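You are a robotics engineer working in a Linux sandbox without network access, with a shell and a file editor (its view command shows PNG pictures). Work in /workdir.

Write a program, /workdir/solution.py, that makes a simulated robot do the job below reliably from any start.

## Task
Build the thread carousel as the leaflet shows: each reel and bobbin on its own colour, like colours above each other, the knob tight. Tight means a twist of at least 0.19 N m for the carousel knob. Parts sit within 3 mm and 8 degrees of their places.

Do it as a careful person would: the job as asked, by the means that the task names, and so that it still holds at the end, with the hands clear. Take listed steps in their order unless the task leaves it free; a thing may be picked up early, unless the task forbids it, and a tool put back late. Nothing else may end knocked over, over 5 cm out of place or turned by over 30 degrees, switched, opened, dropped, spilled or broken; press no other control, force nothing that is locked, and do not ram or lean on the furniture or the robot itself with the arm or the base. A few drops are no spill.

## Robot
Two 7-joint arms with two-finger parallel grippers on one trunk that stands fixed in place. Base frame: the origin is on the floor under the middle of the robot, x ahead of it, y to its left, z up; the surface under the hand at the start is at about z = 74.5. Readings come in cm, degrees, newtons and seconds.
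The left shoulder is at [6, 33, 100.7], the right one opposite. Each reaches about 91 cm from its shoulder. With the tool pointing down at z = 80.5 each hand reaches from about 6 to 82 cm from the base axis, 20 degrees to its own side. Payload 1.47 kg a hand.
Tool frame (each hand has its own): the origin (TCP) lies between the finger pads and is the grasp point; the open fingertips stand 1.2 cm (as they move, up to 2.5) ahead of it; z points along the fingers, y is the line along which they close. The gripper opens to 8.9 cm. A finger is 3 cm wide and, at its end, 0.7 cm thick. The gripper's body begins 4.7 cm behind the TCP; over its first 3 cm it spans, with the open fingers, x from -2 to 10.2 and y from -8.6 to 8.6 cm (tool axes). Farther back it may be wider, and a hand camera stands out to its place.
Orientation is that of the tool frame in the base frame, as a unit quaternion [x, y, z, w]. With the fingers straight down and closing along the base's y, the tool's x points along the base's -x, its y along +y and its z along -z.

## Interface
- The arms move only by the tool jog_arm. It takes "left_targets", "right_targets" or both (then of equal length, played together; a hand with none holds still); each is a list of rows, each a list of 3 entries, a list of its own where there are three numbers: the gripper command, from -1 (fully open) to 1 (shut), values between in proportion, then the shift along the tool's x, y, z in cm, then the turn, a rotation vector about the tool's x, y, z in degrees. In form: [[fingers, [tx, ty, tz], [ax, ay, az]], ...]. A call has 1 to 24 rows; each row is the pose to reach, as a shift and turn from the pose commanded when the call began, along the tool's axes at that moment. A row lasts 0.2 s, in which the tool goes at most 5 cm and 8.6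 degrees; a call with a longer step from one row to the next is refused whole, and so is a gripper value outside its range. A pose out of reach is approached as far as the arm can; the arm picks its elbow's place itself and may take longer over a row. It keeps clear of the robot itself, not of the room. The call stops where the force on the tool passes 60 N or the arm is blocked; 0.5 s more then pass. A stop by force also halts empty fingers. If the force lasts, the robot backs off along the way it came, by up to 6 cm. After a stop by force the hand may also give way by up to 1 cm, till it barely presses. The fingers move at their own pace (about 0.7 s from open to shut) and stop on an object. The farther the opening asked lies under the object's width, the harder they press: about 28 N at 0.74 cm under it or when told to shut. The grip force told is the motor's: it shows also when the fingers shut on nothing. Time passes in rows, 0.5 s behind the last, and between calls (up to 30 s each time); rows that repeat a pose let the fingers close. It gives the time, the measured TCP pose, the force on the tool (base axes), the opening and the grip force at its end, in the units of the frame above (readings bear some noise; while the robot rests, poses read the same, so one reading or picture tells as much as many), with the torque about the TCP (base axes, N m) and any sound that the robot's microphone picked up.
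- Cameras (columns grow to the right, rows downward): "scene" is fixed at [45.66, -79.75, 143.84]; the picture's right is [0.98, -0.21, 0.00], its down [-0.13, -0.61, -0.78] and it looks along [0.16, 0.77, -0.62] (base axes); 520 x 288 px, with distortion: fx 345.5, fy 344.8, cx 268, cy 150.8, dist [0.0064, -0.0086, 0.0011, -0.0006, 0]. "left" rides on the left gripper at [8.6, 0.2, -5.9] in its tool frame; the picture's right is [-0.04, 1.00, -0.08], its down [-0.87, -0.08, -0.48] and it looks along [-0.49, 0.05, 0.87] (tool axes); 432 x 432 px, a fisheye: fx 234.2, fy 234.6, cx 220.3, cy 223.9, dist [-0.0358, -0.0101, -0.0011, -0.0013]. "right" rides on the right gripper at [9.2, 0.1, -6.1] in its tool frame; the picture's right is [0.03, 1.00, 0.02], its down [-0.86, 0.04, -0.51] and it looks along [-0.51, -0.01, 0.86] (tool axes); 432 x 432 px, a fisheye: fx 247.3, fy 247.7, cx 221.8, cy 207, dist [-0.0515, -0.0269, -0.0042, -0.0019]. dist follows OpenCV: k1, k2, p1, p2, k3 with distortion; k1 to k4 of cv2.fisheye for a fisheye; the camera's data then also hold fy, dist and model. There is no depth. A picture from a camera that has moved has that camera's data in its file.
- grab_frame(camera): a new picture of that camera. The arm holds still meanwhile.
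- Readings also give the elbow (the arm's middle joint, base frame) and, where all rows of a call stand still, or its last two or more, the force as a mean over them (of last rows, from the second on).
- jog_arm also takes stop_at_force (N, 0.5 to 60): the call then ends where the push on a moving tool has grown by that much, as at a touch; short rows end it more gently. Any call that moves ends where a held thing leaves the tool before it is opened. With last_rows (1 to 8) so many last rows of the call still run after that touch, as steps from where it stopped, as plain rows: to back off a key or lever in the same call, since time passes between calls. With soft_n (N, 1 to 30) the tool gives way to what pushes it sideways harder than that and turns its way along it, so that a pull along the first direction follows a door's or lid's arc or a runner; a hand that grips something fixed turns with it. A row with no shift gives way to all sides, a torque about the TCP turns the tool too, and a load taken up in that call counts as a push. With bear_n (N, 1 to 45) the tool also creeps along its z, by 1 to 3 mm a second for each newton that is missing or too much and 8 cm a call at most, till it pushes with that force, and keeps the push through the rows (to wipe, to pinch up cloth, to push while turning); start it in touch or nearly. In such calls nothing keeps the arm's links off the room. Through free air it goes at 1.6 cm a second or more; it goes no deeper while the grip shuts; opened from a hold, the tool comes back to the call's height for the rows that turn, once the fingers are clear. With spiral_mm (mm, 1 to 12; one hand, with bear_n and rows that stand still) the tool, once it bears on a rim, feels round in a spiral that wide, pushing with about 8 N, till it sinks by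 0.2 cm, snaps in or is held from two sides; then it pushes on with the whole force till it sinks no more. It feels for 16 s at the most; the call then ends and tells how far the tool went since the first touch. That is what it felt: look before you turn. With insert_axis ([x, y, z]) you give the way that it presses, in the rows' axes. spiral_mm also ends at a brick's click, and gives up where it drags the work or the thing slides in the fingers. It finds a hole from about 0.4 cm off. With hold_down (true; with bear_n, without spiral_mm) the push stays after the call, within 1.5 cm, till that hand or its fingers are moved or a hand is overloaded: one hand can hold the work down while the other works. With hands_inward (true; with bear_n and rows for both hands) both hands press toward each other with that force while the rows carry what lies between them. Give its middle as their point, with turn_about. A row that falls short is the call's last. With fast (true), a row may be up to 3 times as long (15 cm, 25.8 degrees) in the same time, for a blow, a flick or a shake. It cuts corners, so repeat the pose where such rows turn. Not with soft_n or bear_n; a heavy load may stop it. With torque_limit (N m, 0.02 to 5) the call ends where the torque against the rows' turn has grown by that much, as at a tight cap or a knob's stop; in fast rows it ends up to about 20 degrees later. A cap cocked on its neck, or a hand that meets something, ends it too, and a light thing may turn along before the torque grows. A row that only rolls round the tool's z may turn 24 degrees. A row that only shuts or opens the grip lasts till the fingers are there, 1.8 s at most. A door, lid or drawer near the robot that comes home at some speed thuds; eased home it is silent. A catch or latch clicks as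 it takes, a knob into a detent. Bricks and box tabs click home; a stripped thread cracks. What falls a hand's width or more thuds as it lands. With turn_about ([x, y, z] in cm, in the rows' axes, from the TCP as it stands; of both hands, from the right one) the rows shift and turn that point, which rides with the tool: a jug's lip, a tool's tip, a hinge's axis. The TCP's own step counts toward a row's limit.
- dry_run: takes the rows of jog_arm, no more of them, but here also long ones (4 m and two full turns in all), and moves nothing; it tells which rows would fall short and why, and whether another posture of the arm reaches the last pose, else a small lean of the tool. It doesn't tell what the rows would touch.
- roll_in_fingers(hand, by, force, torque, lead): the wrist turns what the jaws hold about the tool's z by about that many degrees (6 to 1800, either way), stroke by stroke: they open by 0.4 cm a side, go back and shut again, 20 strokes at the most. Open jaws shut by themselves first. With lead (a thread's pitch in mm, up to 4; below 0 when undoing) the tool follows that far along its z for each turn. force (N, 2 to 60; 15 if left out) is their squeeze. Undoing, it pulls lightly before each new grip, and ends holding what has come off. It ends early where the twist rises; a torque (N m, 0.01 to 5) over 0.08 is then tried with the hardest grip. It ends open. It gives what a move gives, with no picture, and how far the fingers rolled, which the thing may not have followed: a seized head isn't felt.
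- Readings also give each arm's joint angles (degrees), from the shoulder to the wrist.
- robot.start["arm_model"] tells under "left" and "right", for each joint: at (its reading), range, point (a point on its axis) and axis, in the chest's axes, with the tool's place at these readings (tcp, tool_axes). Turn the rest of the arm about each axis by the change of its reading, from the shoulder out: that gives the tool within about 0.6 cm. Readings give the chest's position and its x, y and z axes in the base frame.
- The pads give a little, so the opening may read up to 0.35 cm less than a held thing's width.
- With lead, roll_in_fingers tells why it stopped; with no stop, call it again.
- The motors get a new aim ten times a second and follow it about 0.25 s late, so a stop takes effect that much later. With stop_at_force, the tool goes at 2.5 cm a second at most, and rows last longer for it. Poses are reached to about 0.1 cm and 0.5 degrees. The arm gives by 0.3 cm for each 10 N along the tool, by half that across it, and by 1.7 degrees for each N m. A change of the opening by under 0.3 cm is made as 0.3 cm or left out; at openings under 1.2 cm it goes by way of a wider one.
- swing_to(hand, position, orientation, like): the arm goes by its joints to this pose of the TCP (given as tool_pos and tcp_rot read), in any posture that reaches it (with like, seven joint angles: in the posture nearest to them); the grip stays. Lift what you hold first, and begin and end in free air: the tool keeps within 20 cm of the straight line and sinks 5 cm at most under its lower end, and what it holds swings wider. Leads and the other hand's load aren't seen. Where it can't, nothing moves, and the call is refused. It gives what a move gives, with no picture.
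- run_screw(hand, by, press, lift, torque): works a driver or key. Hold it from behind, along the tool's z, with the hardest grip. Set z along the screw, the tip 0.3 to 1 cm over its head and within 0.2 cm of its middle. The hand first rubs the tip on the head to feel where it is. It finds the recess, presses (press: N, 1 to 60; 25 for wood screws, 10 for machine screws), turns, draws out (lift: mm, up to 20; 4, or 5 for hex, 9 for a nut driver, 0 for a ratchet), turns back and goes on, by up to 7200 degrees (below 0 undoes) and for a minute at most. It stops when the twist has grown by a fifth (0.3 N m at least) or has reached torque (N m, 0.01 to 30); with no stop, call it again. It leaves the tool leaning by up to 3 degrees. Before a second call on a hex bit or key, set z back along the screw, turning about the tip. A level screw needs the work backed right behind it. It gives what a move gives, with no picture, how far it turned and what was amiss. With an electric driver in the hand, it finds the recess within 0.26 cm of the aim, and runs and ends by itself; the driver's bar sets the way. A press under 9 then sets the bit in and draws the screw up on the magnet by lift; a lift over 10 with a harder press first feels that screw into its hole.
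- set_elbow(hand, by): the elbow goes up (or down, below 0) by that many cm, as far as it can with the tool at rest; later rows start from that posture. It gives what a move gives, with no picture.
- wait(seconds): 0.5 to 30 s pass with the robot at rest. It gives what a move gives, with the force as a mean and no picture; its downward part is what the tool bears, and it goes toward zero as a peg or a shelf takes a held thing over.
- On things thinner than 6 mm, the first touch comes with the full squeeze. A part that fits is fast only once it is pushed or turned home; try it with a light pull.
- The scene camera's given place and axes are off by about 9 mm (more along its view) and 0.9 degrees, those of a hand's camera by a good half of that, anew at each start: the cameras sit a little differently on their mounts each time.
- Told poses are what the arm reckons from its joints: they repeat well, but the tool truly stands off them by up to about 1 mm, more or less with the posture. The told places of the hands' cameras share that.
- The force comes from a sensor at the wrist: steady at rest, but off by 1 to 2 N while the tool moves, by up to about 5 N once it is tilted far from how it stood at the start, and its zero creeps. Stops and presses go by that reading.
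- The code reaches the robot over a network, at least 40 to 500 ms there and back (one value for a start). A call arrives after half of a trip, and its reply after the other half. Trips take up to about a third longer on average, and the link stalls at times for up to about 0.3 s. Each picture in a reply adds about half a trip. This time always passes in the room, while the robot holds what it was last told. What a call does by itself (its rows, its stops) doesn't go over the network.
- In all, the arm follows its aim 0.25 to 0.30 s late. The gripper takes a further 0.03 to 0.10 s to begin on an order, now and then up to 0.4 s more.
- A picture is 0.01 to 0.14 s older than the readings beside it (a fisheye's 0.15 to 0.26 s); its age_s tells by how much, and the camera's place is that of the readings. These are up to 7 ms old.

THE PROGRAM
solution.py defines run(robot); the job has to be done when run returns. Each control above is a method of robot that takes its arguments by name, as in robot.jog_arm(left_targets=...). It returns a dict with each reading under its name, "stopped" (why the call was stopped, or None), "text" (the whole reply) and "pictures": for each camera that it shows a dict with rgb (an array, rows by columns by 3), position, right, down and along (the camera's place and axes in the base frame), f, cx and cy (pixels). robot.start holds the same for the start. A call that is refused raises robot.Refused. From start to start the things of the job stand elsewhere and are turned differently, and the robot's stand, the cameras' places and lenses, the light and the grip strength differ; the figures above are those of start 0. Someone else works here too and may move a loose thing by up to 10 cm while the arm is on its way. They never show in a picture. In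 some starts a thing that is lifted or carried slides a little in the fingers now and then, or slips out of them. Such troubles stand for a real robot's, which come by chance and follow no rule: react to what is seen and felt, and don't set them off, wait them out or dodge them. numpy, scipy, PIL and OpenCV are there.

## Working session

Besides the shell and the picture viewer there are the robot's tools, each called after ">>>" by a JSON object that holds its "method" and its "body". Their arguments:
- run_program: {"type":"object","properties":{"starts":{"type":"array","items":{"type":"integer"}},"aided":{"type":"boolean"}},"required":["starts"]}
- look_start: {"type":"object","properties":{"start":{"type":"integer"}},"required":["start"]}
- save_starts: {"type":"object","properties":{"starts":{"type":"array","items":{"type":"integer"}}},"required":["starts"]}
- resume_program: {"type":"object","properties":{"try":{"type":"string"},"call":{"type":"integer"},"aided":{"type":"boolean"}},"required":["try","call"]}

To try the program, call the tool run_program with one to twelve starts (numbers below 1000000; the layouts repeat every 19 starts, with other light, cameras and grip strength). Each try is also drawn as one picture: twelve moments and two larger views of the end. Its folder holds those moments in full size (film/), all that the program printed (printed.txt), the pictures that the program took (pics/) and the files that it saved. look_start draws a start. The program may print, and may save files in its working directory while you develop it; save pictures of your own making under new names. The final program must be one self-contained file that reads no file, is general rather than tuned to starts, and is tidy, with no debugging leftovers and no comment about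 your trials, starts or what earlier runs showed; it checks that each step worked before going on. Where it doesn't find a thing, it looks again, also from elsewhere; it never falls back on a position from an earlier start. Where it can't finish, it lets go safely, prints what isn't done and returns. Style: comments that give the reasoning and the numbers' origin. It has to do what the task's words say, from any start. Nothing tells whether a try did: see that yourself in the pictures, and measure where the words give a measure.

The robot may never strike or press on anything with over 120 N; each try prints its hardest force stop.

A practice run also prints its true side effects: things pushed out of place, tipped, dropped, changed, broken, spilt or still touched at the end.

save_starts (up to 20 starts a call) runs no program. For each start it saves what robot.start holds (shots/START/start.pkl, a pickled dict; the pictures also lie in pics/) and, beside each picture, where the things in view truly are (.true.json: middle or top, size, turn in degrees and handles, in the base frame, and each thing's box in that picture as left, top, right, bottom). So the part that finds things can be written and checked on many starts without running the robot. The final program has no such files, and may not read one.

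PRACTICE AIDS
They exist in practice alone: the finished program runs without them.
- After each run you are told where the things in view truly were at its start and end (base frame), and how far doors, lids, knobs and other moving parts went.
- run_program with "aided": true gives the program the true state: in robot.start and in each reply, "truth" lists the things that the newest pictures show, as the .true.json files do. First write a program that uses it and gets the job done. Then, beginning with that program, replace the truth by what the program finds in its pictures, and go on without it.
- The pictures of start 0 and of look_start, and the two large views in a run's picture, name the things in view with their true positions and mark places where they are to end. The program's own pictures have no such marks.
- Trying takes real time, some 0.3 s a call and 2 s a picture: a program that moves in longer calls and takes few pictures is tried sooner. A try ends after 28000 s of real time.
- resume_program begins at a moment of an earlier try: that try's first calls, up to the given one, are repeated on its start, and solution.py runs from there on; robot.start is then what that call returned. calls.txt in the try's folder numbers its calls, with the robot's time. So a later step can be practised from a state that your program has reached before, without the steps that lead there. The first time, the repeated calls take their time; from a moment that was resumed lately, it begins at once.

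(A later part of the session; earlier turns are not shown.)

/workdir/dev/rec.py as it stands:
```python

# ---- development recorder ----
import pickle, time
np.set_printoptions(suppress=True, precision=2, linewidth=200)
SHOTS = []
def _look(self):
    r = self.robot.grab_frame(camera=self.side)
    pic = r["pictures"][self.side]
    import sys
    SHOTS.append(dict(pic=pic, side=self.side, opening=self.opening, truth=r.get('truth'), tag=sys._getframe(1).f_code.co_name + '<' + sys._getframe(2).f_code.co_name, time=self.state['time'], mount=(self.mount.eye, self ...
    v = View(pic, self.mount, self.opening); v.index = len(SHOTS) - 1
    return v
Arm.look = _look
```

>>> {"method": "run_program", "body": {"starts": [0,1,2,3,4,5,6,7,8,9,10,11], "aided": true}}

```text
start 0: the program ran to its end; ended at 73 s after 52 calls; force stops 0; side effects: none; picture: runs/009_start0/film.png
truly, at the start (base frame, cm): carousel base middle [71.2, -4.5, 82.1], turned 126.0 degrees; orange cotton reel middle [64.2, 30.1, 77.5], turned -126.0 degrees; orange machine bobbin middle [48.4, 20.7, 75.1], turned 73.0 degrees; red cotton reel middle [66.1, 18.4, 77.5], turned 33.0 degrees; red machine bobbin middle [60.7, 30.4, 75.8], turned 63.0 degrees; yellow cotton reel middle [73.5, 34.7, 76.7], turned -5.0 degrees; yellow machine bobbin middle [60.4, 26.4, 75.8], turned -34.0 degrees; blue cotton reel middle [48.0, 32.9, 76.7], turned -106.0 degrees; blue machine bobbin middle [56.6, 19.2, 75.8], turned -161.0 degrees; green cotton reel middle [72.2, 27.0, 77.5], turned -97.0 degrees; green machine bobbin middle [53.2, 20.2, 75.8], turned 46.0 degrees; purple cotton reel middle [65.2, 24.3, 77.5], turned 108.0 degrees; purple machine bobbin middle [53.1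, 14.6, 75.8], turned -17.0 degrees; black cotton reel middle [76.3, 28.5, 76.7], turned -175.0 degrees; black machine bobbin middle [53.5, 27.0, 75.8], turned -50.0 degrees; wooden spacer middle [74.1, 14.9, 79.0], turned 164.0 degrees
truly, at the end (base frame, cm): carousel base middle [71.2, -4.5, 82.1], turned 126.0 degrees; orange cotton reel middle [64.2, 30.1, 77.5], turned -126.0 degrees; orange machine bobbin middle [48.4, 20.7, 75.1], turned 73.0 degrees; red cotton reel middle [66.1, 18.4, 77.5], turned 33.0 degrees; red machine bobbin middle [60.7, 30.4, 75.8], turned 63.0 degrees; yellow cotton reel middle [73.5, 34.7, 76.7], turned -5.0 degrees; yellow machine bobbin middle [60.4, 26.4, 75.8], turned -34.0 degrees; blue cotton reel middle [48.0, 32.9, 76.7], turned -106.0 degrees; blue machine bobbin middle [56.6, 19.2, 75.8], turned -161.0 degrees; green cotton reel middle [72.2, 27.0, 77.5], turned -97.0 degrees; green machine bobbin middle [53.2, 20.2, 75.8], turned 46.0 degrees; purple cotton reel middle [65.2, 24.3, 77.5], turned 108.0 degrees; purple machine bobbin middle [53.1, 14.6, 75.8], turned -17.0 degrees; black cotton reel middle [76.3, 28.5, 76.7], turned -175.0 degrees; black machine bobbin middle [53.5, 27.0, 75.8], turned -50.0 degrees; wooden spacer middle [74.1, 14.9, 79.0], turned 164.0 degrees
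base [70.92 -4.89 81.55] 0.9242518112204888
cal 130 None [ 0.03 -0.01  0.01] [  28.    52.    -7.1   42.6    5.4   85.5 -129.9] 128
cal 55 None [-0.01  0.04 -0.04] [ 20.9  34.8 -12.2  78.2  34.4  61.9 -82.1] 68
cal 0 None [-0.01 -0.04  0.02] [ 33.5   7.2  -0.3 131.9  63.6  -7.8 -56.5] 0
cal 0 None [ 0.07 -0.06  0.08] [ 42.6  39.  -35.2  57.8  24.4  73.9 -10.6] 0
cal -55 None [-0.01  0.01 -0.01] [ 72.2  47.5 -56.8  79.9  19.1  57.   53.9] -68
cal -130 None [ 0.03  0.02 -0.06] [ 39.1  59.  -49.7  40.9  41.   91.5 115.5] -128
cal 130 None [ 0.3   0.16 -0.01] [  39.6   53.4  -19.9   41.    15.8   87.4 -133.5] -128
cal 55 None [-0.12  0.05  0.03] [ 31.7  47.4 -22.5  58.1  42.   71.4 -80. ] -67
cal 0 None [ 0.05 -0.09 -0.03] [ 62.1  15.2 -25.1 122.2  62.8  -1.2 -52.8] 1
cal 0 None [0.   0.03 0.01] [ 46.6  49.1 -42.9  41.5  34.1  82.3 -11. ] 0
cal -55 None [-0.01  0.02  0.02] [ 69.7  59.1 -60.3  59.   29.3  67.5  51. ] 67
cal -130 None [-0.02 -0.03  0.01] [ 47.9  59.6 -55.3  42.   44.8  92.4 114. ] 128
real 67.56750297546387

start 1: the program ran to its end; ended at 68 s after 52 calls; force stops 0; side effects: none; picture: runs/009_start1/film.png
truly, at the start (base frame, cm): carousel base middle [58.1, -0.9, 82.3], turned 157.0 degrees; red cotton reel middle [73.2, 29.6, 77.6], turned -25.0 degrees; red machine bobbin middle [53.8, 30.7, 76.0], turned 112.0 degrees; orange cotton reel middle [66.0, 30.1, 77.6], turned 80.0 degrees; orange machine bobbin middle [77.5, 21.6, 75.2], turned 167.0 degrees; yellow cotton reel middle [66.7, 23.2, 77.6], turned -170.0 degrees; yellow machine bobbin middle [59.4, 22.4, 76.0], turned 150.0 degrees; green cotton reel middle [71.1, 16.8, 77.6], turned -152.0 degrees; green machine bobbin middle [52.8, 15.9, 76.0], turned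 -46.0 degrees; blue cotton reel middle [59.3, 16.8, 77.6], turned 170.0 degrees; blue machine bobbin middle [59.0, 32.5, 76.0], turned -78.0 degrees; purple cotton reel middle [60.6, 28.0, 77.6], turned -130.0 degrees; purple machine bobbin middle [55.6, 19.1, 76.0], turned -137.0 degrees; black cotton reel middle [49.8, 23.9, 76.9], turned 0.0 degrees; black machine bobbin middle [54.9, 26.4, 76.0], turned -92.0 degrees; wooden spacer middle [71.2, 9.2, 78.5], turned -104.0 degrees
truly, at the end (base frame, cm): carousel base middle [58.1, -0.9, 82.3], turned 157.0 degrees; red cotton reel middle [73.2, 29.6, 77.6], turned -25.0 degrees; red machine bobbin middle [53.8, 30.7, 76.0], turned 112.0 degrees; orange cotton reel middle [66.0, 30.1, 77.6], turned 80.0 degrees; orange machine bobbin middle [77.5, 21.6, 75.2], turned 167.0 degrees; yellow cotton reel middle [66.7, 23.2, 77.6], turned -170.0 degrees; yellow machine bobbin middle [59.4, 22.4, 76.0], turned 150.0 degrees; green cotton reel middle [71.1, 16.8, 77.6], turned -152.0 degrees; green machine bobbin middle [52.8, 15.9, 76.0], turned -46.0 degrees; blue cotton reel middle [59.3, 16.8, 77.6], turned 170.0 degrees; blue machine bobbin middle [59.0, 32.5, 76.0], turned -78.0 degrees; purple cotton reel middle [60.6, 28.0, 77.6], turned -130.0 degrees; purple machine bobbin middle [55.6, 19.1, 76.0], turned -137.0 degrees; black cotton reel middle [49.8, 23.9, 76.9], turned 0.0 degrees; black machine bobbin middle [54.9, 26.4, 76.0], turned -92.0 degrees; wooden spacer middle [71.2, 9.2, 78.5], turned -104.0 degrees
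base [56.37 -1.18 83.87] 0.9547805293142695
cal 130 None [-0.02 -0.01  0.01] [  64.4   26.8  -36.8   89.8   16.9   69.  -137.5] 127
cal 55 None [0.01 0.   0.12] [ 58.2  19.  -43.5 106.   43.5  58.9 -92.9] 70
cal 0 None [ 0.03 -0.06 -0.1 ] [ 41.5 -13.8  -6.7 160.1  14.7 -12.  -13.5] 2
cal 0 None [ 0.04  0.09 -0.02] [24.  10.1  8.2 94.9 -1.5 60.2  0.1] 1
cal -55 None [-0.03 -0.08 -0.02] [ 39.3  11.3   5.2 111.6 -31.7  51.1  85.6] -69
cal -130 None [-0.04 -0.01 -0.03] [ 31.6  20.2  -1.4  93.6   0.6  66.6 127.9] -128
cal 130 None [ 0.12  0.04 -0.02] [  61.3   27.7  -31.8   86.5   15.2   70.  -136.7] -127
cal 55 None [0.04 0.02 0.1 ] [ 55.4  19.6 -38.5 103.5  42.1  59.3 -91.6] -70
cal 0 None [-0.   -0.05 -0.  ] [ 40.1 -12.2  -3.2 158.1  13.2 -11.3 -11.6] -1
cal 0 None [ 0.05  0.11 -0.15] [22.3 12.6 12.8 91.4 -3.2 61.5  1.8] 0
cal -55 None [ 0.02 -0.03  0.04] [ 39.4  14.1   7.4 107.2 -31.7  52.8  85.4] 70
cal -130 None [0.01 0.03 0.08] [ 31.7  23.    0.5  88.8  -0.4  68.1 128.1] 128
real 57.003783226013184

start 2: the program ran to its end; ended at 73 s after 52 calls; force stops 0; side effects: none; picture: runs/009_start2/film.png
truly, at the start (base frame, cm): carousel base middle [65.4, -10.2, 82.0], turned 34.0 degrees; orange cotton reel middle [68.6, 21.6, 77.3], turned -19.0 degrees; orange machine bobbin middle [48.8, 20.0, 74.8], turned -35.0 degrees; purple cotton reel middle [61.7, 15.3, 77.3], turned 54.0 degrees; purple machine bobbin middle [65.7, 30.4, 75.6], turned 161.0 degrees; yellow cotton reel middle [55.0, 32.8, 76.5], turned 174.0 degrees; yellow machine bobbin middle [56.3, 13.8, 75.6], turned -123.0 degrees; green cotton reel middle [66.8, 16.3, 77.3], turned -58.0 degrees; green machine bobbin middle [61.4, 21.3, 75.6], turned 75.0 degrees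; blue cotton reel middle [75.6, 28.2, 77.3], turned -67.0 degrees; blue machine bobbin middle [64.7, 26.3, 75.6], turned -93.0 degrees; red cotton reel middle [72.0, 4.8, 75.7], turned 6.0 degrees; red machine bobbin middle [53.9, 23.8, 75.6], turned 75.0 degrees; black cotton reel middle [61.7, 32.3, 76.5], turned 12.0 degrees; black machine bobbin middle [53.0, 17.6, 75.6], turned -98.0 degrees; wooden spacer middle [66.8, 10.2, 78.9], turned -175.0 degrees
truly, at the end (base frame, cm): carousel base middle [73.3, -7.8, 82.0], turned 27.0 degrees; orange cotton reel middle [68.6, 21.6, 77.3], turned -19.0 degrees; orange machine bobbin middle [48.8, 20.0, 74.8], turned -35.0 degrees; purple machine bobbin middle [65.7, 30.4, 75.6], turned 161.0 degrees; yellow cotton reel middle [55.0, 32.8, 76.5], turned 174.0 degrees; yellow machine bobbin middle [56.3, 13.8, 75.6], turned -123.0 degrees; green machine bobbin middle [61.4, 21.3, 75.6], turned 75.0 degrees; blue cotton reel middle [75.6, 28.2, 77.3], turned -67.0 degrees; blue machine bobbin middle [64.7, 26.3, 75.6], turned -93.0 degrees; red cotton reel middle [72.0, 4.8, 75.7], turned 6.0 degrees; red machine bobbin middle [53.9, 23.8, 75.6], turned 75.0 degrees; black cotton reel middle [61.7, 32.3, 76.5], turned 12.0 degrees; black machine bobbin middle [53.0, 17.6, 75.6], turned -98.0 degrees; wooden spacer middle [66.8, 10.2, 78.9], turned -175.0 degrees; bobbin deck middle [72.8, -33.8, 76.3], turned 133.0 degrees; brass dish middle [59.0, -26.4, 75.7], turned -133.0 degrees
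base [ 64.6  -10.04  82.23] 0.9142662509672368
cal 130 None [ 0.01 -0.01  0.01] [  53.1   34.9  -41.5   80.1   23.5   73.5 -141.3] 128
cal 55 None [-0.01 -0.02 -0.01] [ 50.2  27.1 -49.6  98.8  50.1  63.9 -94.6] 69
cal 0 None [0.03 0.06 0.09] [ 25.1  -7.8  -2.5 154.    6.2 -11.4  -5.5] 0
cal 0 None [-0.02 -0.07  0.05] [17.8 16.2  4.  86.6 -1.2 62.   0.7] 0
cal -55 None [-0.01 -0.03 -0.1 ] [ 36.9  18.4  -4.4 102.  -27.3  52.6  81.5] -69
cal -130 None [ 0.   -0.01  0.09] [ 29.5  28.5 -13.5  81.8   7.   70.3 124.2] -128
cal 130 None [ 0.08  0.19 -0.17] [  47.3   53.6  -24.2   42.7   19.2   86.5 -135. ] -128
cal 55 None [0.06 0.02 0.06] [ 43.3  41.5 -28.2  70.7  45.3  68.  -84.9] -67
cal 0 None [-0.   -0.04 -0.01] [ 70.3  12.4 -25.4 125.2  75.5  -2.7 -65.3] 0
cal 0 None [-0.03  0.03  0.01] [ 54.7  48.5 -44.4  44.7  34.5  80.6 -11.3] 0
cal -55 None [-0.03 -0.05  0.01] [ 83.   56.1 -63.1  70.5  29.9  63.1  49.3] 67
cal -130 None [-0.02  0.02  0.02] [ 54.1  61.3 -58.2  40.9  48.1  93.2 113.7] 128
real 64.13208174705505

start 3: the program ran to its end; ended at 73 s after 52 calls; force stops 0; side effects: none; picture: runs/009_start3/film.png
truly, at the start (base frame, cm): carousel base middle [66.8, -7.5, 81.2], turned 129.0 degrees; orange cotton reel middle [66.8, 29.3, 76.7], turned 105.0 degrees; orange machine bobbin middle [51.2, 15.1, 74.4], turned 177.0 degrees; green cotton reel middle [75.4, 18.2, 76.7], turned 39.0 degrees; green machine bobbin middle [59.6, 23.8, 75.1], turned -81.0 degrees; yellow cotton reel middle [66.8, 21.4, 76.7], turned -29.0 degrees; yellow machine bobbin middle [57.5, 16.6, 75.1], turned 63.0 degrees; blue cotton reel middle [75.8, 24.3, 76.7], turned -148.0 degrees; blue machine bobbin middle [78.8, 10.4, 74.4], turned -41.0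 degrees; red cotton reel middle [80.4, 31.3, 75.9], turned 76.0 degrees; red machine bobbin middle [58.8, 28.1, 75.1], turned 18.0 degrees; purple cotton reel middle [68.0, 16.6, 76.7], turned -117.0 degrees; purple machine bobbin middle [61.7, 17.1, 75.1], turned 128.0 degrees; black cotton reel middle [59.1, 13.3, 76.7], turned 117.0 degrees; black machine bobbin middle [55.0, 26.9, 75.1], turned 63.0 degrees; wooden spacer middle [66.6, 12.8, 78.2], turned 76.0 degrees
truly, at the end (base frame, cm): carousel base middle [66.8, -7.5, 81.2], turned 129.0 degrees; orange cotton reel middle [66.8, 29.3, 76.7], turned 105.0 degrees; orange machine bobbin middle [51.2, 15.1, 74.4], turned 177.0 degrees; green cotton reel middle [75.4, 18.2, 76.7], turned 39.0 degrees; green machine bobbin middle [59.6, 23.8, 75.1], turned -81.0 degrees; yellow cotton reel middle [66.8, 21.4, 76.7], turned -29.0 degrees; yellow machine bobbin middle [57.5, 16.6, 75.1], turned 63.0 degrees; blue cotton reel middle [75.8, 24.3, 76.7], turned -148.0 degrees; blue machine bobbin middle [78.8, 10.4, 74.4], turned -41.0 degrees; red cotton reel middle [80.4, 31.3, 75.9], turned 76.0 degrees; red machine bobbin middle [58.8, 28.1, 75.1], turned 18.0 degrees; purple cotton reel middle [68.0, 16.6, 76.7], turned -117.0 degrees; purple machine bobbin middle [61.7, 17.1, 75.1], turned 128.0 degrees; black cotton reel middle [59.1, 13.3, 76.7], turned 117.0 degrees; black machine bobbin middle [55.0, 26.9, 75.1], turned 63.0 degrees; wooden spacer middle [66.6, 12.8, 78.2], turned 76.0 degrees
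base [67.12 -7.95 80.55] 0.9545221982154297
cal 130 None [-0.    0.02  0.03] [  49.    41.6  -39.6   68.3   25.8   78.5 -140.5] 128
cal 55 None [0.   0.04 0.  ] [ 46.9  32.8 -47.1  90.   52.4  66.9 -92.7] 68
cal 0 None [-0.03 -0.1   0.04] [ 53.8  -3.  -26.8 146.5  24.7  -9.4 -22.1] 1
cal 0 None [ 0.03 -0.01 -0.  ] [21.1 24.4  1.1 74.3 -0.1 66.3 -0.4] 1
cal -55 None [-0.05 -0.05  0.01] [ 42.9  24.2 -11.7  93.7 -22.3  53.7  77.1] -68
cal -130 None [-0.02  0.04 -0.02] [ 31.   35.9 -16.5  70.5   9.8  74.9 122.7] -128
cal 130 None [0.09 0.01 0.09] [  49.    55.5  -35.9   40.9   28.8   89.4 -137.6] -128
cal 55 None [ 0.01  0.01 -0.06] [ 45.3  48.  -40.8  63.7  55.4  75.3 -86.3] -67
cal 0 None [-0.1   0.02 -0.05] [ 86.9  16.4 -47.1 123.4  82.    3.1 -68.4] 0
cal 0 None [ 0.01 -0.03  0.01] [ 52.6  51.8 -53.   40.6  42.7  84.8 -13.1] 0
cal -55 None [-0.   -0.12  0.05] [ 81.3  61.2 -70.9  67.3  38.5  67.2  45.9] 67
cal -130 None [ 0.01  0.07 -0.05] [ 51.3  63.3 -63.9  38.2  53.9  96.6 113.4] 128
real 63.01379084587097

start 4: the program ran to its end; ended at 78 s after 52 calls; force stops 0; side effects: none; picture: runs/009_start4/film.png
truly, at the start (base frame, cm): carousel base middle [65.3, -0.9, 83.0], turned -73.0 degrees; orange cotton reel middle [63.9, 17.8, 78.3], turned 130.0 degrees; orange machine bobbin middle [80.7, 9.2, 75.8], turned -5.0 degrees; green cotton reel middle [67.9, 31.5, 78.3], turned 129.0 degrees; green machine bobbin middle [60.6, 28.1, 76.6], turned 59.0 degrees; yellow cotton reel middle [76.9, 23.0, 78.3], turned 161.0 degrees; yellow machine bobbin middle [57.2, 32.4, 76.6], turned -5.0 degrees; blue cotton reel middle [84.2, 29.8, 76.7], turned -81.0 degrees; blue machine bobbin middle [54.6, 17.4, 75.8], turned 6.0 degrees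; purple cotton reel middle [71.4, 24.6, 78.3], turned 140.0 degrees; purple machine bobbin middle [65.7, 24.0, 76.6], turned 75.0 degrees; red cotton reel middle [82.5, 23.3, 77.5], turned 32.0 degrees; red machine bobbin middle [68.2, 27.4, 76.6], turned 176.0 degrees; black cotton reel middle [71.3, 20.3, 78.3], turned -159.0 degrees; black machine bobbin middle [57.3, 21.2, 76.6], turned 58.0 degrees; wooden spacer middle [73.4, 32.3, 79.9], turned 125.0 degrees
truly, at the end (base frame, cm): carousel base middle [65.3, -0.9, 83.0], turned -73.0 degrees; orange cotton reel middle [63.9, 17.8, 78.3], turned 130.0 degrees; orange machine bobbin middle [80.7, 9.2, 75.8], turned -5.0 degrees; green cotton reel middle [67.9, 31.5, 78.3], turned 129.0 degrees; green machine bobbin middle [60.6, 28.1, 76.6], turned 59.0 degrees; yellow cotton reel middle [76.9, 23.0, 78.3], turned 161.0 degrees; yellow machine bobbin middle [57.2, 32.4, 76.6], turned -5.0 degrees; blue cotton reel middle [84.2, 29.8, 76.7], turned -81.0 degrees; blue machine bobbin middle [54.6, 17.4, 75.8], turned 6.0 degrees; purple cotton reel middle [71.4, 24.6, 78.3], turned 140.0 degrees; purple machine bobbin middle [65.7, 24.0, 76.6], turned 75.0 degrees; red cotton reel middle [82.5, 23.3, 77.5], turned 32.0 degrees; red machine bobbin middle [68.2, 27.4, 76.6], turned 176.0 degrees; black cotton reel middle [71.3, 20.3, 78.3], turned -159.0 degrees; black machine bobbin middle [57.3, 21.2, 76.6], turned 58.0 degrees; wooden spacer middle [73.4, 32.3, 79.9], turned 125.0 degrees
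base [64.97 -0.54 84.03] 0.9485996475144375
cal 130 None [-0.03 -0.07 -0.04] [  51.4   43.5  -35.9   64.5   24.4   78.9 -139.7] 128
cal 55 None [0.   0.   0.11] [ 49.8  33.4 -42.6  88.2  50.5  66.4 -91.9] 68
cal 0 None [ 0.05  0.05 -0.05] [ 80.    5.6 -39.7 130.5  98.8  -5.9 -88.1] -1
cal 0 None [-0.01 -0.09 -0.11] [ 69.9  43.3 -68.9  70.5  45.1  76.7 -21.1] 0
cal -55 None [-0.01  0.04  0.05] [ 92.   63.1 -82.8  86.9  47.5  64.6  38. ] -68
cal -130 None [-0.03  0.01  0.09] [ 59.1  62.  -75.4  57.5  58.8  94.  105.4] -128
cal 130 None [ 0.03  0.02 -0.08] [  47.6   45.2  -30.2   58.9   21.2   80.7 -137.8] -128
cal 55 None [ 0.01  0.02 -0.02] [ 44.2  32.5 -34.9  86.2  46.6  65.2 -90. ] -69
cal 0 None [-0.04 -0.06 -0.01] [ 71.7   4.6 -30.6 131.4  93.7  -6.8 -83.8] 0
cal 0 None [ 0.03  0.01 -0.02] [ 69.2  43.3 -68.   68.9  44.8  77.3 -20.9] 0
cal -55 None [-0.   -0.01  0.04] [ 92.9  62.7 -82.6  86.9  47.1  64.4  38.4] 68
cal -130 None [-0.03 -0.03 -0.02] [ 58.9  62.  -74.6  55.4  58.5  94.3 106.9] 129
real 66.94447016716003

start 5: the program ran to its end; ended at 75 s after 52 calls; force stops 0; side effects: none; picture: runs/009_start5/film.png
truly, at the start (base frame, cm): carousel base middle [59.1, 3.7, 82.8], turned -96.0 degrees; orange cotton reel middle [72.8, 29.4, 78.3], turned 104.0 degrees; orange machine bobbin middle [47.5, 38.3, 76.0], turned -110.0 degrees; red cotton reel middle [66.7, 36.5, 78.3], turned -65.0 degrees; red machine bobbin middle [61.0, 31.5, 76.8], turned -171.0 degrees; yellow cotton reel middle [75.0, 20.2, 77.6], turned 99.0 degrees; yellow machine bobbin middle [59.0, 27.9, 76.8], turned 175.0 degrees; blue cotton reel middle [70.4, 40.5, 77.6], turned -108.0 degrees; blue machine bobbin middle [49.7, 16.8, 76.0], turned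 105.0 degrees; green cotton reel middle [65.8, 24.5, 78.3], turned -96.0 degrees; green machine bobbin middle [53.7, 33.8, 76.8], turned -1.0 degrees; purple cotton reel middle [57.7, 38.1, 78.3], turned -106.0 degrees; purple machine bobbin middle [54.0, 38.0, 76.8], turned -155.0 degrees; black cotton reel middle [57.0, 24.1, 78.3], turned 8.0 degrees; black machine bobbin middle [51.8, 25.6, 76.8], turned -114.0 degrees; wooden spacer middle [62.6, 19.9, 79.9], turned -10.0 degrees
truly, at the end (base frame, cm): carousel base middle [59.1, 3.7, 82.8], turned -96.0 degrees; orange cotton reel middle [72.8, 29.4, 78.3], turned 104.0 degrees; orange machine bobbin middle [47.5, 38.3, 76.0], turned -110.0 degrees; red cotton reel middle [66.7, 36.5, 78.3], turned -65.0 degrees; red machine bobbin middle [61.0, 31.5, 76.8], turned -171.0 degrees; yellow cotton reel middle [75.0, 20.2, 77.6], turned 99.0 degrees; yellow machine bobbin middle [59.0, 27.9, 76.8], turned 175.0 degrees; blue cotton reel middle [70.4, 40.5, 77.6], turned -108.0 degrees; blue machine bobbin middle [49.7, 16.8, 76.0], turned 105.0 degrees; green cotton reel middle [65.8, 24.5, 78.3], turned -96.0 degrees; green machine bobbin middle [53.7, 33.8, 76.8], turned -1.0 degrees; purple cotton reel middle [57.7, 38.1, 78.3], turned -106.0 degrees; purple machine bobbin middle [54.0, 38.0, 76.8], turned -155.0 degrees; black cotton reel middle [57.0, 24.1, 78.3], turned 8.0 degrees; black machine bobbin middle [51.8, 25.6, 76.8], turned -114.0 degrees; wooden spacer middle [62.6, 19.9, 79.9], turned -10.0 degrees
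base [59.85  4.19 81.47] 0.9426566244242798
cal 130 None [-0.02  0.   -0.  ] [  42.    35.3   -8.7   70.7    5.2   74.6 -131.3] 129
cal 55 None [0.02 0.05 0.02] [ 35.4  23.3 -15.   95.4  35.   57.  -85.9] 69
cal 0 None [-0.05 -0.01 -0.02] [ 79.5  -3.5 -36.  147.9  38.1 -12.7 -32.5] -1
cal 0 None [0.04 0.04 0.01] [26.7 21.3 10.5 79.8 -4.4 64.4  2.5] 0
cal -55 None [ 0.01 -0.   -0.01] [ 47.8  23.5  -1.5  94.7 -27.6  54.9  81.9] -69
cal -130 None [ 0.03  0.01 -0.  ] [ 37.5  36.2  -7.   69.2   4.2  74.9 126. ] -128
cal 130 None [ 0.07 -0.01 -0.04] [-10.8  32.3  48.7  86.4 -24.8  72.6 143. ] 128
cal 55 None [0.02 0.08 0.12] [ -8.9  24.5  57.7 104.2 -50.9  63.9  96. ] 69
cal 0 None [-0.01  0.03  0.03] [ 32.4 -12.5  -1.6 157.7  12.3 -10.2 -10.3] 0
cal 0 None [ 0.01  0.02 -0.02] [15.6 12.8 14.2 91.  -4.  61.6  2.3] 0
cal -55 None [ 0.01 -0.04  0.02] [ -2.7  16.1  20.7 105.7  22.4  50.8 -79.4] -70
cal -130 None [-0.06 -0.02  0.03] [   9.7   26.7   26.7   86.2  -12.3   70.  -119.9] -128
real 65.65494537353516

start 6: the program ran to its end; ended at 96 s after 52 calls; force stops 0; side effects: none; picture: runs/009_start6/film.png
truly, at the start (base frame, cm): carousel base middle [61.4, -7.8, 82.1], turned 98.0 degrees; red cotton reel middle [75.5, 16.3, 77.5], turned 43.0 degrees; red machine bobbin middle [52.8, 19.8, 75.9], turned 56.0 degrees; green cotton reel middle [65.5, 30.4, 77.5], turned 66.0 degrees; green machine bobbin middle [54.8, 29.6, 75.9], turned 3.0 degrees; yellow cotton reel middle [50.7, 14.3, 76.8], turned 53.0 degrees; yellow machine bobbin middle [54.6, 15.2, 75.9], turned -82.0 degrees; blue cotton reel middle [60.3, 18.7, 77.5], turned 62.0 degrees; blue machine bobbin middle [61.6, 27.0, 75.9], turned -140.0 degrees; orange cotton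 reel middle [66.1, 17.5, 77.5], turned -42.0 degrees; orange machine bobbin middle [58.1, 10.6, 75.9], turned 84.0 degrees; purple cotton reel middle [64.6, 22.8, 77.5], turned -56.0 degrees; purple machine bobbin middle [60.9, 30.4, 75.9], turned -56.0 degrees; black cotton reel middle [72.9, 33.7, 77.5], turned 118.0 degrees; black machine bobbin middle [68.9, 28.8, 75.9], turned -35.0 degrees; wooden spacer middle [79.3, 21.1, 78.3], turned 118.0 degrees
truly, at the end (base frame, cm): carousel base middle [61.4, -7.8, 82.1], turned 98.0 degrees; red cotton reel middle [75.5, 16.3, 77.5], turned 43.0 degrees; red machine bobbin middle [52.8, 19.8, 75.9], turned 56.0 degrees; green cotton reel middle [65.5, 30.4, 77.5], turned 66.0 degrees; green machine bobbin middle [54.8, 29.6, 75.9], turned 3.0 degrees; yellow cotton reel middle [50.7, 14.3, 76.8], turned 53.0 degrees; yellow machine bobbin middle [54.6, 15.2, 75.9], turned -82.0 degrees; blue cotton reel middle [60.3, 18.7, 77.5], turned 62.0 degrees; blue machine bobbin middle [61.6, 27.0, 75.9], turned -140.0 degrees; orange cotton reel middle [66.1, 17.5, 77.5], turned -42.0 degrees; orange machine bobbin middle [58.1, 10.6, 75.9], turned 84.0 degrees; purple cotton reel middle [64.6, 22.8, 77.5], turned -56.0 degrees; purple machine bobbin middle [60.9, 30.4, 75.9], turned -56.0 degrees; black cotton reel middle [72.9, 33.7, 77.5], turned 118.0 degrees; black machine bobbin middle [68.9, 28.8, 75.9], turned -35.0 degrees; wooden spacer middle [79.3, 21.1, 78.3], turned 118.0 degrees
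base [60.62 -7.82 82.73] 0.9569369826850901
cal 130 None [ 0.03  0.02 -0.04] [  15.3   23.8   14.5   89.3   -6.3   67.7 -123.8] 128
cal 55 None [-0.01  0.01  0.04] [  4.2  14.2   8.8 108.   27.3  51.1 -83.3] 70
cal 0 None [ 0.01 -0.03 -0.02] [ 56.8 -11.5 -18.4 153.1  62.2 -14.3 -54.1] 0
cal 0 None [0.01 0.05 0.01] [ 5.  11.5 21.8 93.9 -5.  60.8  2.9] 0
cal -55 None [ 0.11  0.01 -0.01] [ 22.4  13.9  15.8 108.5 -34.3  53.1  87.6] -70
cal -130 None [-0.    0.05  0.05] [ 16.2  22.6   8.1  90.4  -3.5  67.3 130.4] -128
cal 130 None [ 0.26  0.12 -0.06] [  40.8   40.    -3.9   62.4    2.4   77.7 -129.3] -128
cal 55 None [ 0.05 -0.04  0.05] [ 33.5  27.8  -9.4  87.5  32.2  58.8 -81.7] -67
cal 0 None [-0.02  0.    0.02] [ 53.9   1.4  -9.2 141.2  35.8  -9.2 -29.6] 1
cal 0 None [-0.03  0.04 -0.04] [ 60.3  33.8 -36.3  65.7  21.8  71.3  -9.4] 1
cal -55 None [0.09 0.06 0.06] [ 86.7  42.4 -54.6  84.3  13.5  55.6  55.7] 67
cal -130 None [-0.07 -0.02 -0.14] [ 57.8  52.4 -50.2  54.7  37.8  86.6 112.3] 127
real 77.47830581665039

start 7: the program ran to its end; ended at 78 s after 52 calls; force stops 0; side effects: none; picture: runs/009_start7/film.png
truly, at the start (base frame, cm): carousel base middle [65.5, -4.7, 81.3], turned 8.0 degrees; blue cotton reel middle [73.1, 32.6, 76.0], turned -45.0 degrees; blue machine bobbin middle [51.8, 13.9, 75.2], turned -75.0 degrees; green cotton reel middle [68.4, 16.8, 76.8], turned 14.0 degrees; green machine bobbin middle [50.1, 22.2, 75.2], turned -123.0 degrees; yellow cotton reel middle [74.7, 19.4, 76.0], turned -112.0 degrees; yellow machine bobbin middle [64.7, 13.8, 75.2], turned 102.0 degrees; red cotton reel middle [61.9, 19.2, 76.8], turned 141.0 degrees; red machine bobbin middle [58.4, 27.8, 75.2], turned 44.0 degrees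; orange cotton reel middle [55.6, 14.2, 76.8], turned 51.0 degrees; orange machine bobbin middle [66.1, 33.1, 74.5], turned -38.0 degrees; purple cotton reel middle [63.2, 23.8, 76.8], turned 42.0 degrees; purple machine bobbin middle [56.9, 19.1, 75.2], turned 177.0 degrees; black cotton reel middle [71.1, 12.6, 76.8], turned 102.0 degrees; black machine bobbin middle [51.9, 25.5, 75.2], turned 84.0 degrees; wooden spacer middle [45.5, 23.9, 77.6], turned 26.0 degrees
truly, at the end (base frame, cm): carousel base middle [65.5, -4.7, 81.3], turned 8.0 degrees; blue cotton reel middle [73.1, 32.6, 76.0], turned -45.0 degrees; blue machine bobbin middle [51.8, 13.9, 75.2], turned -75.0 degrees; green cotton reel middle [68.4, 16.8, 76.8], turned 14.0 degrees; green machine bobbin middle [50.1, 22.2, 75.2], turned -123.0 degrees; yellow cotton reel middle [74.7, 19.4, 76.0], turned -112.0 degrees; yellow machine bobbin middle [64.7, 13.8, 75.2], turned 102.0 degrees; red cotton reel middle [61.9, 19.2, 76.8], turned 141.0 degrees; red machine bobbin middle [58.4, 27.8, 75.2], turned 44.0 degrees; orange cotton reel middle [55.6, 14.2, 76.8], turned 51.0 degrees; orange machine bobbin middle [66.1, 33.1, 74.5], turned -38.0 degrees; purple cotton reel middle [63.2, 23.8, 76.8], turned 42.0 degrees; purple machine bobbin middle [56.9, 19.1, 75.2], turned 177.0 degrees; black cotton reel middle [71.1, 12.6, 76.8], turned 102.0 degrees; black machine bobbin middle [51.9, 25.5, 75.2], turned 84.0 degrees; wooden spacer middle [45.5, 23.9, 77.6], turned 26.0 degrees
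base [64.64 -5.75 80.43] 0.9285442392919286
cal 130 None [ 0.01  0.04 -0.01] [  53.4   38.4  -39.5   73.8   24.1   75.7 -140.5] 128
cal 55 None [-0.06 -0.02  0.  ] [ 50.1  29.7 -46.6  94.3  50.8  65.1 -93.9] 69
cal 0 None [ 0.    0.04 -0.  ] [ 39.   -4.8 -10.8 150.2  15.7 -10.7 -13.7] 0
cal 0 None [ 0.02 -0.06  0.06] [10.8 21.1 17.7 80.6 -7.5 64.3  4.3] 0
cal -55 None [-0.03 -0.01  0.01] [ 31.3  21.5   5.9  97.3 -30.9  55.   82.9] -68
cal -130 None [ 0.03  0.02 -0.07] [ 23.6  31.8  -0.8  76.    0.3  72.  127.9] -128
cal 130 None [ 0.01 -0.05 -0.01] [  45.6   52.2  -24.7   45.1   19.5   85.8 -135. ] -128
cal 55 None [0.03 0.05 0.08] [ 45.1  37.2 -32.5  78.4  46.7  66.8 -87.3] -67
cal 0 None [-0.09 -0.06 -0.07] [ 66.7   8.6 -23.  127.9  84.9  -5.2 -75.2] 0
cal 0 None [ 0.12  0.02 -0.  ] [ 57.8  43.1 -47.5  55.7  33.7  77.4 -13.7] 0
cal -55 None [0.02 0.02 0.05] [ 86.2  53.1 -66.1  79.4  29.5  59.7  47.9] 67
cal -130 None [ 0.02 -0.06 -0.1 ] [ 51.3  61.  -58.3  41.8  48.4  93.1 113.4] 128
real 62.33755278587341

start 8: the program ran to its end; ended at 70 s after 52 calls; force stops 0; side effects: none; picture: runs/009_start8/film.png
truly, at the start (base frame, cm): carousel base middle [62.2, 11.4, 82.2], turned 40.0 degrees; green cotton reel middle [67.7, 48.6, 77.5], turned 61.0 degrees; green machine bobbin middle [52.4, 44.8, 75.9], turned -113.0 degrees; red cotton reel middle [74.7, 40.0, 76.7], turned 126.0 degrees; red machine bobbin middle [58.6, 31.6, 75.9], turned 99.0 degrees; yellow cotton reel middle [75.8, 27.0, 76.7], turned -2.0 degrees; yellow machine bobbin middle [58.7, 41.7, 75.9], turned -88.0 degrees; orange cotton reel middle [56.4, 35.8, 77.5], turned -130.0 degrees; orange machine bobbin middle [47.9, 26.3, 75.1], turned -2.0 degrees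; purple cotton reel middle [63.9, 35.6, 77.5], turned 148.0 degrees; purple machine bobbin middle [49.4, 42.4, 75.9], turned 51.0 degrees; blue cotton reel middle [58.7, 48.3, 77.5], turned -70.0 degrees; blue machine bobbin middle [54.8, 40.6, 75.9], turned 158.0 degrees; black cotton reel middle [77.1, 33.2, 76.0], turned -73.0 degrees; black machine bobbin middle [51.6, 39.4, 75.9], turned 49.0 degrees; wooden spacer middle [67.7, 31.3, 79.1], turned 99.0 degrees
truly, at the end (base frame, cm): carousel base middle [62.2, 11.4, 82.2], turned 40.0 degrees; green cotton reel middle [67.7, 48.6, 77.5], turned 61.0 degrees; green machine bobbin middle [52.4, 44.8, 75.9], turned -113.0 degrees; red cotton reel middle [74.7, 40.0, 76.7], turned 126.0 degrees; red machine bobbin middle [58.6, 31.6, 75.9], turned 99.0 degrees; yellow cotton reel middle [75.8, 27.0, 76.7], turned -2.0 degrees; yellow machine bobbin middle [58.7, 41.7, 75.9], turned -88.0 degrees; orange cotton reel middle [56.4, 35.8, 77.5], turned -130.0 degrees; orange machine bobbin middle [47.9, 26.3, 75.1], turned -2.0 degrees; purple cotton reel middle [63.9, 35.6, 77.5], turned 148.0 degrees; purple machine bobbin middle [49.4, 42.4, 75.9], turned 51.0 degrees; blue cotton reel middle [58.7, 48.3, 77.5], turned -70.0 degrees; blue machine bobbin middle [54.8, 40.6, 75.9], turned 158.0 degrees; black cotton reel middle [77.1, 33.2, 76.0], turned -73.0 degrees; black machine bobbin middle [51.6, 39.4, 75.9], turned 49.0 degrees; wooden spacer middle [67.7, 31.3, 79.1], turned 99.0 degrees
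base [62.08 10.74 82.45] 0.9437910522058177
cal 130 None [-0.03  0.01 -0.02] [  38.1   53.     3.    40.9   -2.3   86.7 -128.1] 129
cal 55 None [ 0.05 -0.02 -0.  ] [ 28.   34.1  -1.5  78.9  28.   59.4 -79. ] 68
cal 0 None [-0.05  0.03 -0.04] [ 42.4   7.4   4.3 134.8  45.3  -9.8 -39.2] -1
cal 0 None [-0.09 -0.02 -0.01] [ 47.2  36.2 -15.4  58.2  10.   71.6  -4. ] 0
cal -55 None [0.05 0.01 0.05] [ 72.9  39.6 -34.4  78.1  -1.5  56.   64.6] -67
cal -130 None [-0.01 -0.02 -0.04] [ 48.9  54.8 -32.6  42.5  26.4  87.7 119.9] -129
cal 130 None [ 0.02  0.03 -0.01] [-25.7  35.4  60.6  89.3 -32.1  74.2 147.5] 128
cal 55 None [ 0.04 -0.02  0.01] [-24.3  29.9  69.8 105.6 -57.7  68.6 100.2] 70
cal 0 None [-0.    0.09  0.03] [-93.4  40.1 108.6 148.2 -98.8  24.8  70.4] -2
cal 0 None [ 0.01 -0.13  0.  ] [-39.7  37.5  84.5  89.8 -43.6  73.4  25.2] -1
cal -55 None [-0.01  0.02 -0.02] [-56.5  63.5  91.5 104.4 -50.5  63.4 -33.4] -70
cal -130 None [ 0.05  0.02 -0.  ] [-27.   59.4  87.6  83.7 -59.3  91.3 -94.8] -127
real 68.21192479133606

start 9: the program ran to its end; ended at 90 s after 52 calls; force stops 0; side effects: none; picture: runs/009_start9/film.png
truly, at the start (base frame, cm): carousel base middle [66.5, -14.0, 81.8], turned -51.0 degrees; orange cotton reel middle [61.5, 20.7, 77.2], turned 148.0 degrees; orange machine bobbin middle [78.2, 3.8, 74.8], turned 25.0 degrees; red cotton reel middle [66.4, 18.8, 77.2], turned 114.0 degrees; red machine bobbin middle [71.4, 23.3, 75.6], turned 83.0 degrees; yellow cotton reel middle [50.4, 5.4, 76.4], turned -108.0 degrees; yellow machine bobbin middle [56.3, 12.5, 75.6], turned 169.0 degrees; blue cotton reel middle [49.9, 22.2, 75.7], turned -93.0 degrees; blue machine bobbin middle [55.8, 18.7, 75.6], turned -77.0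 degrees; green cotton reel middle [55.5, 8.2, 77.2], turned -29.0 degrees; green machine bobbin middle [62.4, 14.5, 75.6], turned 131.0 degrees; purple cotton reel middle [66.0, 11.5, 77.2], turned -103.0 degrees; purple machine bobbin middle [58.8, 26.3, 75.6], turned 88.0 degrees; black cotton reel middle [78.7, 10.6, 76.4], turned 44.0 degrees; black machine bobbin middle [53.1, 15.6, 75.6], turned -52.0 degrees; wooden spacer middle [69.9, 3.9, 78.8], turned -149.0 degrees
truly, at the end (base frame, cm): carousel base middle [66.5, -14.0, 81.8], turned -51.0 degrees; orange cotton reel middle [61.5, 20.7, 77.2], turned 148.0 degrees; orange machine bobbin middle [78.2, 3.8, 74.8], turned 25.0 degrees; red cotton reel middle [66.4, 18.8, 77.2], turned 114.0 degrees; red machine bobbin middle [71.4, 23.3, 75.6], turned 83.0 degrees; yellow cotton reel middle [50.4, 5.4, 76.4], turned -108.0 degrees; yellow machine bobbin middle [56.3, 12.5, 75.6], turned 169.0 degrees; blue cotton reel middle [49.9, 22.2, 75.7], turned -93.0 degrees; blue machine bobbin middle [55.8, 18.7, 75.6], turned -77.0 degrees; green cotton reel middle [55.5, 8.2, 77.2], turned -29.0 degrees; green machine bobbin middle [62.4, 14.5, 75.6], turned 131.0 degrees; purple cotton reel middle [66.0, 11.5, 77.2], turned -103.0 degrees; purple machine bobbin middle [58.8, 26.3, 75.6], turned 88.0 degrees; black cotton reel middle [78.7, 10.6, 76.4], turned 44.0 degrees; black machine bobbin middle [53.1, 15.6, 75.6], turned -52.0 degrees; wooden spacer middle [69.9, 3.9, 78.8], turned -149.0 degrees
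base [ 66.75 -14.17  82.31] 0.9342439816478559
cal 130 None [-0.06 -0.06 -0.01] [  41.5   33.5  -31.7   79.2   17.9   72.3 -138.6] 128
cal 55 None [-0.03 -0.02  0.04] [ 37.7  23.9 -38.2  99.7  45.1  59.9 -91.7] 68
cal 0 None [ 0.01 -0.05  0.01] [ 46.   -5.4 -20.8 151.   33.  -12.7 -28.2] 0
cal 0 None [-0.05  0.02 -0.01] [ 4.8 17.8 15.5 85.9 -5.9 62.1  3.8] 0
cal -55 None [ 0.05  0.06 -0.04] [ 25.2  20.7   4.5  99.4 -31.2  53.5  84.8] -69
cal -130 None [ 0.01 -0.02  0.03] [ 16.6  31.4  -2.   77.3   1.3  71.5 127.2] -128
cal 130 None [ 0.07 -0.06  0.09] [  48.    53.3  -20.7   41.6   16.4   87.2 -133.6] -128
cal 55 None [0.02 0.04 0.01] [ 36.3  54.9 -21.5  45.4  42.3  74.9 -76.7] -66
cal 0 None [-0.09  0.03 -0.05] [ 68.8  18.4 -26.  118.1  63.9   1.5 -53.7] 0
cal 0 None [ 0.02 -0.05  0.06] [ 54.7  49.  -43.6  42.5  34.2  81.7 -11.3] 0
cal -55 None [-0.07 -0.05 -0.03] [ 72.5  62.7 -60.   50.7  31.2  70.5  51.5] 66
cal -130 None [0.04 0.09 0.04] [ 54.6  60.2 -55.   40.6  45.4  93.  114.4] 128
real 77.28796935081482

start 10: the program ran to its end; ended at 72 s after 52 calls; force stops 0; side effects: none; picture: runs/009_start10/film.png
truly, at the start (base frame, cm): carousel base middle [57.1, -1.2, 82.3], turned 157.0 degrees; orange cotton reel middle [56.2, 21.5, 77.7], turned -8.0 degrees; orange machine bobbin middle [52.5, 27.6, 76.1], turned -95.0 degrees; red cotton reel middle [73.5, 34.8, 76.9], turned 73.0 degrees; red machine bobbin middle [46.3, 23.7, 76.1], turned -132.0 degrees; yellow cotton reel middle [73.2, 12.3, 76.9], turned -106.0 degrees; yellow machine bobbin middle [67.4, 30.5, 76.1], turned -161.0 degrees; blue cotton reel middle [63.2, 32.6, 77.7], turned 105.0 degrees; blue machine bobbin middle [45.1, 28.6, 76.1], turned 96.0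 degrees; green cotton reel middle [57.3, 27.4, 77.7], turned 9.0 degrees; green machine bobbin middle [47.3, 18.4, 76.1], turned -68.0 degrees; purple cotton reel middle [57.0, 34.5, 77.7], turned 137.0 degrees; purple machine bobbin middle [48.9, 29.4, 76.1], turned 56.0 degrees; black cotton reel middle [53.8, 38.8, 76.9], turned -22.0 degrees; black machine bobbin middle [53.6, 18.8, 76.1], turned -158.0 degrees; wooden spacer middle [59.2, 16.9, 79.3], turned -103.0 degrees
truly, at the end (base frame, cm): carousel base middle [57.1, -1.2, 82.3], turned 157.0 degrees; orange cotton reel middle [56.2, 21.5, 77.7], turned -8.0 degrees; orange machine bobbin middle [52.5, 27.6, 76.1], turned -95.0 degrees; red cotton reel middle [73.5, 34.8, 76.9], turned 73.0 degrees; red machine bobbin middle [46.3, 23.7, 76.1], turned -132.0 degrees; yellow cotton reel middle [73.2, 12.3, 76.9], turned -106.0 degrees; yellow machine bobbin middle [67.4, 30.5, 76.1], turned -161.0 degrees; blue cotton reel middle [63.2, 32.6, 77.7], turned 105.0 degrees; blue machine bobbin middle [45.1, 28.6, 76.1], turned 96.0 degrees; green cotton reel middle [57.3, 27.4, 77.7], turned 9.0 degrees; green machine bobbin middle [47.3, 18.4, 76.1], turned -68.0 degrees; purple cotton reel middle [57.0, 34.5, 77.7], turned 137.0 degrees; purple machine bobbin middle [48.9, 29.4, 76.1], turned 56.0 degrees; black cotton reel middle [53.8, 38.8, 76.9], turned -22.0 degrees; black machine bobbin middle [53.6, 18.8, 76.1], turned -158.0 degrees; wooden spacer middle [59.2, 16.9, 79.3], turned -103.0 degrees
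base [56.85 -1.01 82.99] 0.9501275382758031
cal 130 None [ 0.05 -0.05 -0.02] [  31.9   22.8    3.6   89.5   -1.6   67.7 -126.3] 127
cal 55 None [0.01 0.07 0.02] [ 21.4  14.3  -1.8 106.9  30.2  52.7 -84.9] 70
cal 0 None [-0.04 -0.06 -0.03] [ 49.8 -12.4  -6.  154.6  54.8 -11.6 -46.7] 1
cal 0 None [ 0.06  0.02 -0.  ] [ -8.7  15.   46.5  93.  -13.6  61.9   8.3] 0
cal -55 None [-0.03  0.02  0.02] [ 12.1  15.4  35.3 108.  -39.2  56.3  90.2] -70
cal -130 None [0.02 0.08 0.01] [  6.9  23.8  28.5  91.1 -12.3  68.2 135.8] -128
cal 130 None [ 0.05 -0.02 -0.08] [  32.6   25.2    3.4   86.3   -1.6   68.7 -127.5] -129
cal 55 None [-0.06  0.01  0.  ] [ 22.6  14.6  -1.4 107.3  30.2  52.  -85. ] -70
cal 0 None [-0.02  0.03  0.02] [ 70.5 -10.3 -22.8 152.7  59.  -15.3 -50.9] 0
cal 0 None [ 0.11  0.03 -0.02] [ 9.7 12.8 27.6 93.1 -7.5 60.5  5.2] 0
cal -55 None [ 0.   -0.03  0.02] [ 29.2  16.8  19.4 105.  -35.8  55.1  88.5] 70
cal -130 None [-0.06  0.05  0.  ] [ 23.   26.5  11.4  84.8  -5.4  69.5 131.3] 128
real 59.884368896484375

start 11: the program ran to its end; ended at 73 s after 52 calls; force stops 0; side effects: none; picture: runs/009_start11/film.png
truly, at the start (base frame, cm): carousel base middle [59.8, 5.8, 83.1], turned -168.0 degrees; red cotton reel middle [75.3, 43.5, 77.7], turned -53.0 degrees; red machine bobbin middle [55.0, 22.0, 76.8], turned -77.0 degrees; green cotton reel middle [70.0, 19.6, 78.4], turned 103.0 degrees; green machine bobbin middle [57.2, 28.5, 76.8], turned -170.0 degrees; yellow cotton reel middle [63.4, 34.4, 78.4], turned -12.0 degrees; yellow machine bobbin middle [52.1, 34.2, 76.8], turned 64.0 degrees; blue cotton reel middle [47.0, 39.5, 77.7], turned -82.0 degrees; blue machine bobbin middle [68.6, 37.4, 76.8], turned 149.0 degrees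; orange cotton reel middle [61.6, 28.1, 78.4], turned -104.0 degrees; orange machine bobbin middle [76.4, 28.1, 76.1], turned 52.0 degrees; purple cotton reel middle [65.8, 27.2, 78.4], turned -23.0 degrees; purple machine bobbin middle [51.9, 27.8, 76.8], turned -93.0 degrees; black cotton reel middle [74.5, 37.8, 77.7], turned -122.0 degrees; black machine bobbin middle [56.8, 33.9, 76.8], turned -52.0 degrees; wooden spacer middle [77.7, 20.1, 79.3], turned 162.0 degrees
truly, at the end (base frame, cm): carousel base middle [59.8, 5.8, 83.1], turned -168.0 degrees; red cotton reel middle [75.3, 43.5, 77.7], turned -53.0 degrees; red machine bobbin middle [55.0, 22.0, 76.8], turned -77.0 degrees; green cotton reel middle [70.0, 19.6, 78.4], turned 103.0 degrees; green machine bobbin middle [57.2, 28.5, 76.8], turned -170.0 degrees; yellow cotton reel middle [63.4, 34.4, 78.4], turned -12.0 degrees; yellow machine bobbin middle [52.1, 34.2, 76.8], turned 64.0 degrees; blue cotton reel middle [47.0, 39.5, 77.7], turned -82.0 degrees; blue machine bobbin middle [68.6, 37.4, 76.8], turned 149.0 degrees; orange cotton reel middle [61.6, 28.1, 78.4], turned -104.0 degrees; orange machine bobbin middle [76.4, 28.1, 76.1], turned 52.0 degrees; purple cotton reel middle [65.8, 27.2, 78.4], turned -23.0 degrees; purple machine bobbin middle [51.9, 27.8, 76.8], turned -93.0 degrees; black cotton reel middle [74.5, 37.8, 77.7], turned -122.0 degrees; black machine bobbin middle [56.8, 33.9, 76.8], turned -52.0 degrees; wooden spacer middle [77.7, 20.1, 79.3], turned 162.0 degrees
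base [59.4   6.07 83.02] 0.9495151016629394
cal 130 None [-0.06  0.02 -0.01] [  36.9   38.3    1.6   66.3   -1.4   75.4 -127.6] 128
cal 55 None [ 0.02 -0.06 -0.04] [ 27.9  25.3  -4.6  92.8  30.5  56.  -83.3] 69
cal 0 None [-0.    0.01 -0.01] [-35.7   9.6  86.  139.2  72.2 -17.5 -68.3] 0
cal 0 None [-0.01 -0.08  0.05] [-100.4  -35.9  115.7   78.1   37.2   71.   -19.6] 0
cal -55 None [0.02 0.03 0.1 ] [-77.  -56.3 101.1  93.6  40.   58.8  41.2] -69
cal -130 None [-0.04  0.01 -0.05] [-109.5  -59.2  106.1   63.4   55.3   91.2  105. ] -129
cal 130 None [ 0.03  0.03 -0.02] [  71.4   33.1  -55.8   89.3   28.4   72.8 -145.3] -128
cal 55 None [0.06 0.   0.09] [ 68.6  25.6 -63.9 106.1  53.2  65.2 -98.3] -70
cal 0 None [-0.04  0.05 -0.04] [ 147.5   33.  -113.2  149.2   98.6   18.6  -74.8] 0
cal 0 None [ 0.04 -0.   -0.08] [ 89.6  32.6 -82.4  92.7  38.5  69.8 -23.5] 0
cal -55 None [-0.02  0.02  0.06] [107.2  60.5 -91.1 107.3  47.5  61.   34.3] 70
cal -130 None [ 0.03 -0.04 -0.04] [ 77.8  57.8 -87.3  86.3  57.4  89.8  95.7] 128
real 66.17869091033936
```

```bash
cd /workdir && ls -la --time-style=full-iso runs/009_start*/shots.pkl && sed -i "s/^            print('cal'.*$/            pass/" dev/e5.py && cat src/a_geometry.py src/b_parts.py src/c_vision.py src/e_arm.py dev/rec.py dev/e5.py > solution.py
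```

```text
-rw-r--r-- 1 agent agent 14074429 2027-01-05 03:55:43.212448530 +0000 runs/009_start0/shots.pkl
-rw-r--r-- 1 agent agent 14074429 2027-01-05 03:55:34.469276237 +0000 runs/009_start1/shots.pkl
-rw-r--r-- 1 agent agent 14074429 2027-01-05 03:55:35.073783968 +0000 runs/009_start10/shots.pkl
-rw-r--r-- 1 agent agent 14074429 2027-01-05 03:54:58.993581505 +0000 runs/009_start11/shots.pkl
-rw-r--r-- 1 agent agent 14074429 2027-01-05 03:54:10.058886326 +0000 runs/009_start2/shots.pkl
-rw-r--r-- 1 agent agent 14074429 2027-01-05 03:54:08.764444015 +0000 runs/009_start3/shots.pkl
-rw-r--r-- 1 agent agent 14074429 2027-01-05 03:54:56.480446296 +0000 runs/009_start4/shots.pkl
-rw-r--r-- 1 agent agent 14074429 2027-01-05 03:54:18.362801710 +0000 runs/009_start5/shots.pkl
-rw-r--r-- 1 agent agent 14074429 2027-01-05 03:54:24.208444753 +0000 runs/009_start6/shots.pkl
-rw-r--r-- 1 agent agent 14074429 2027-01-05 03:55:45.546097493 +0000 runs/009_start7/shots.pkl
-rw-r--r-- 1 agent agent 14074429 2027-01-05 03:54:57.661536800 +0000 runs/009_start8/shots.pkl
-rw-r--r-- 1 agent agent 14074429 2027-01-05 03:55:17.661289872 +0000 runs/009_start9/shots.pkl
```

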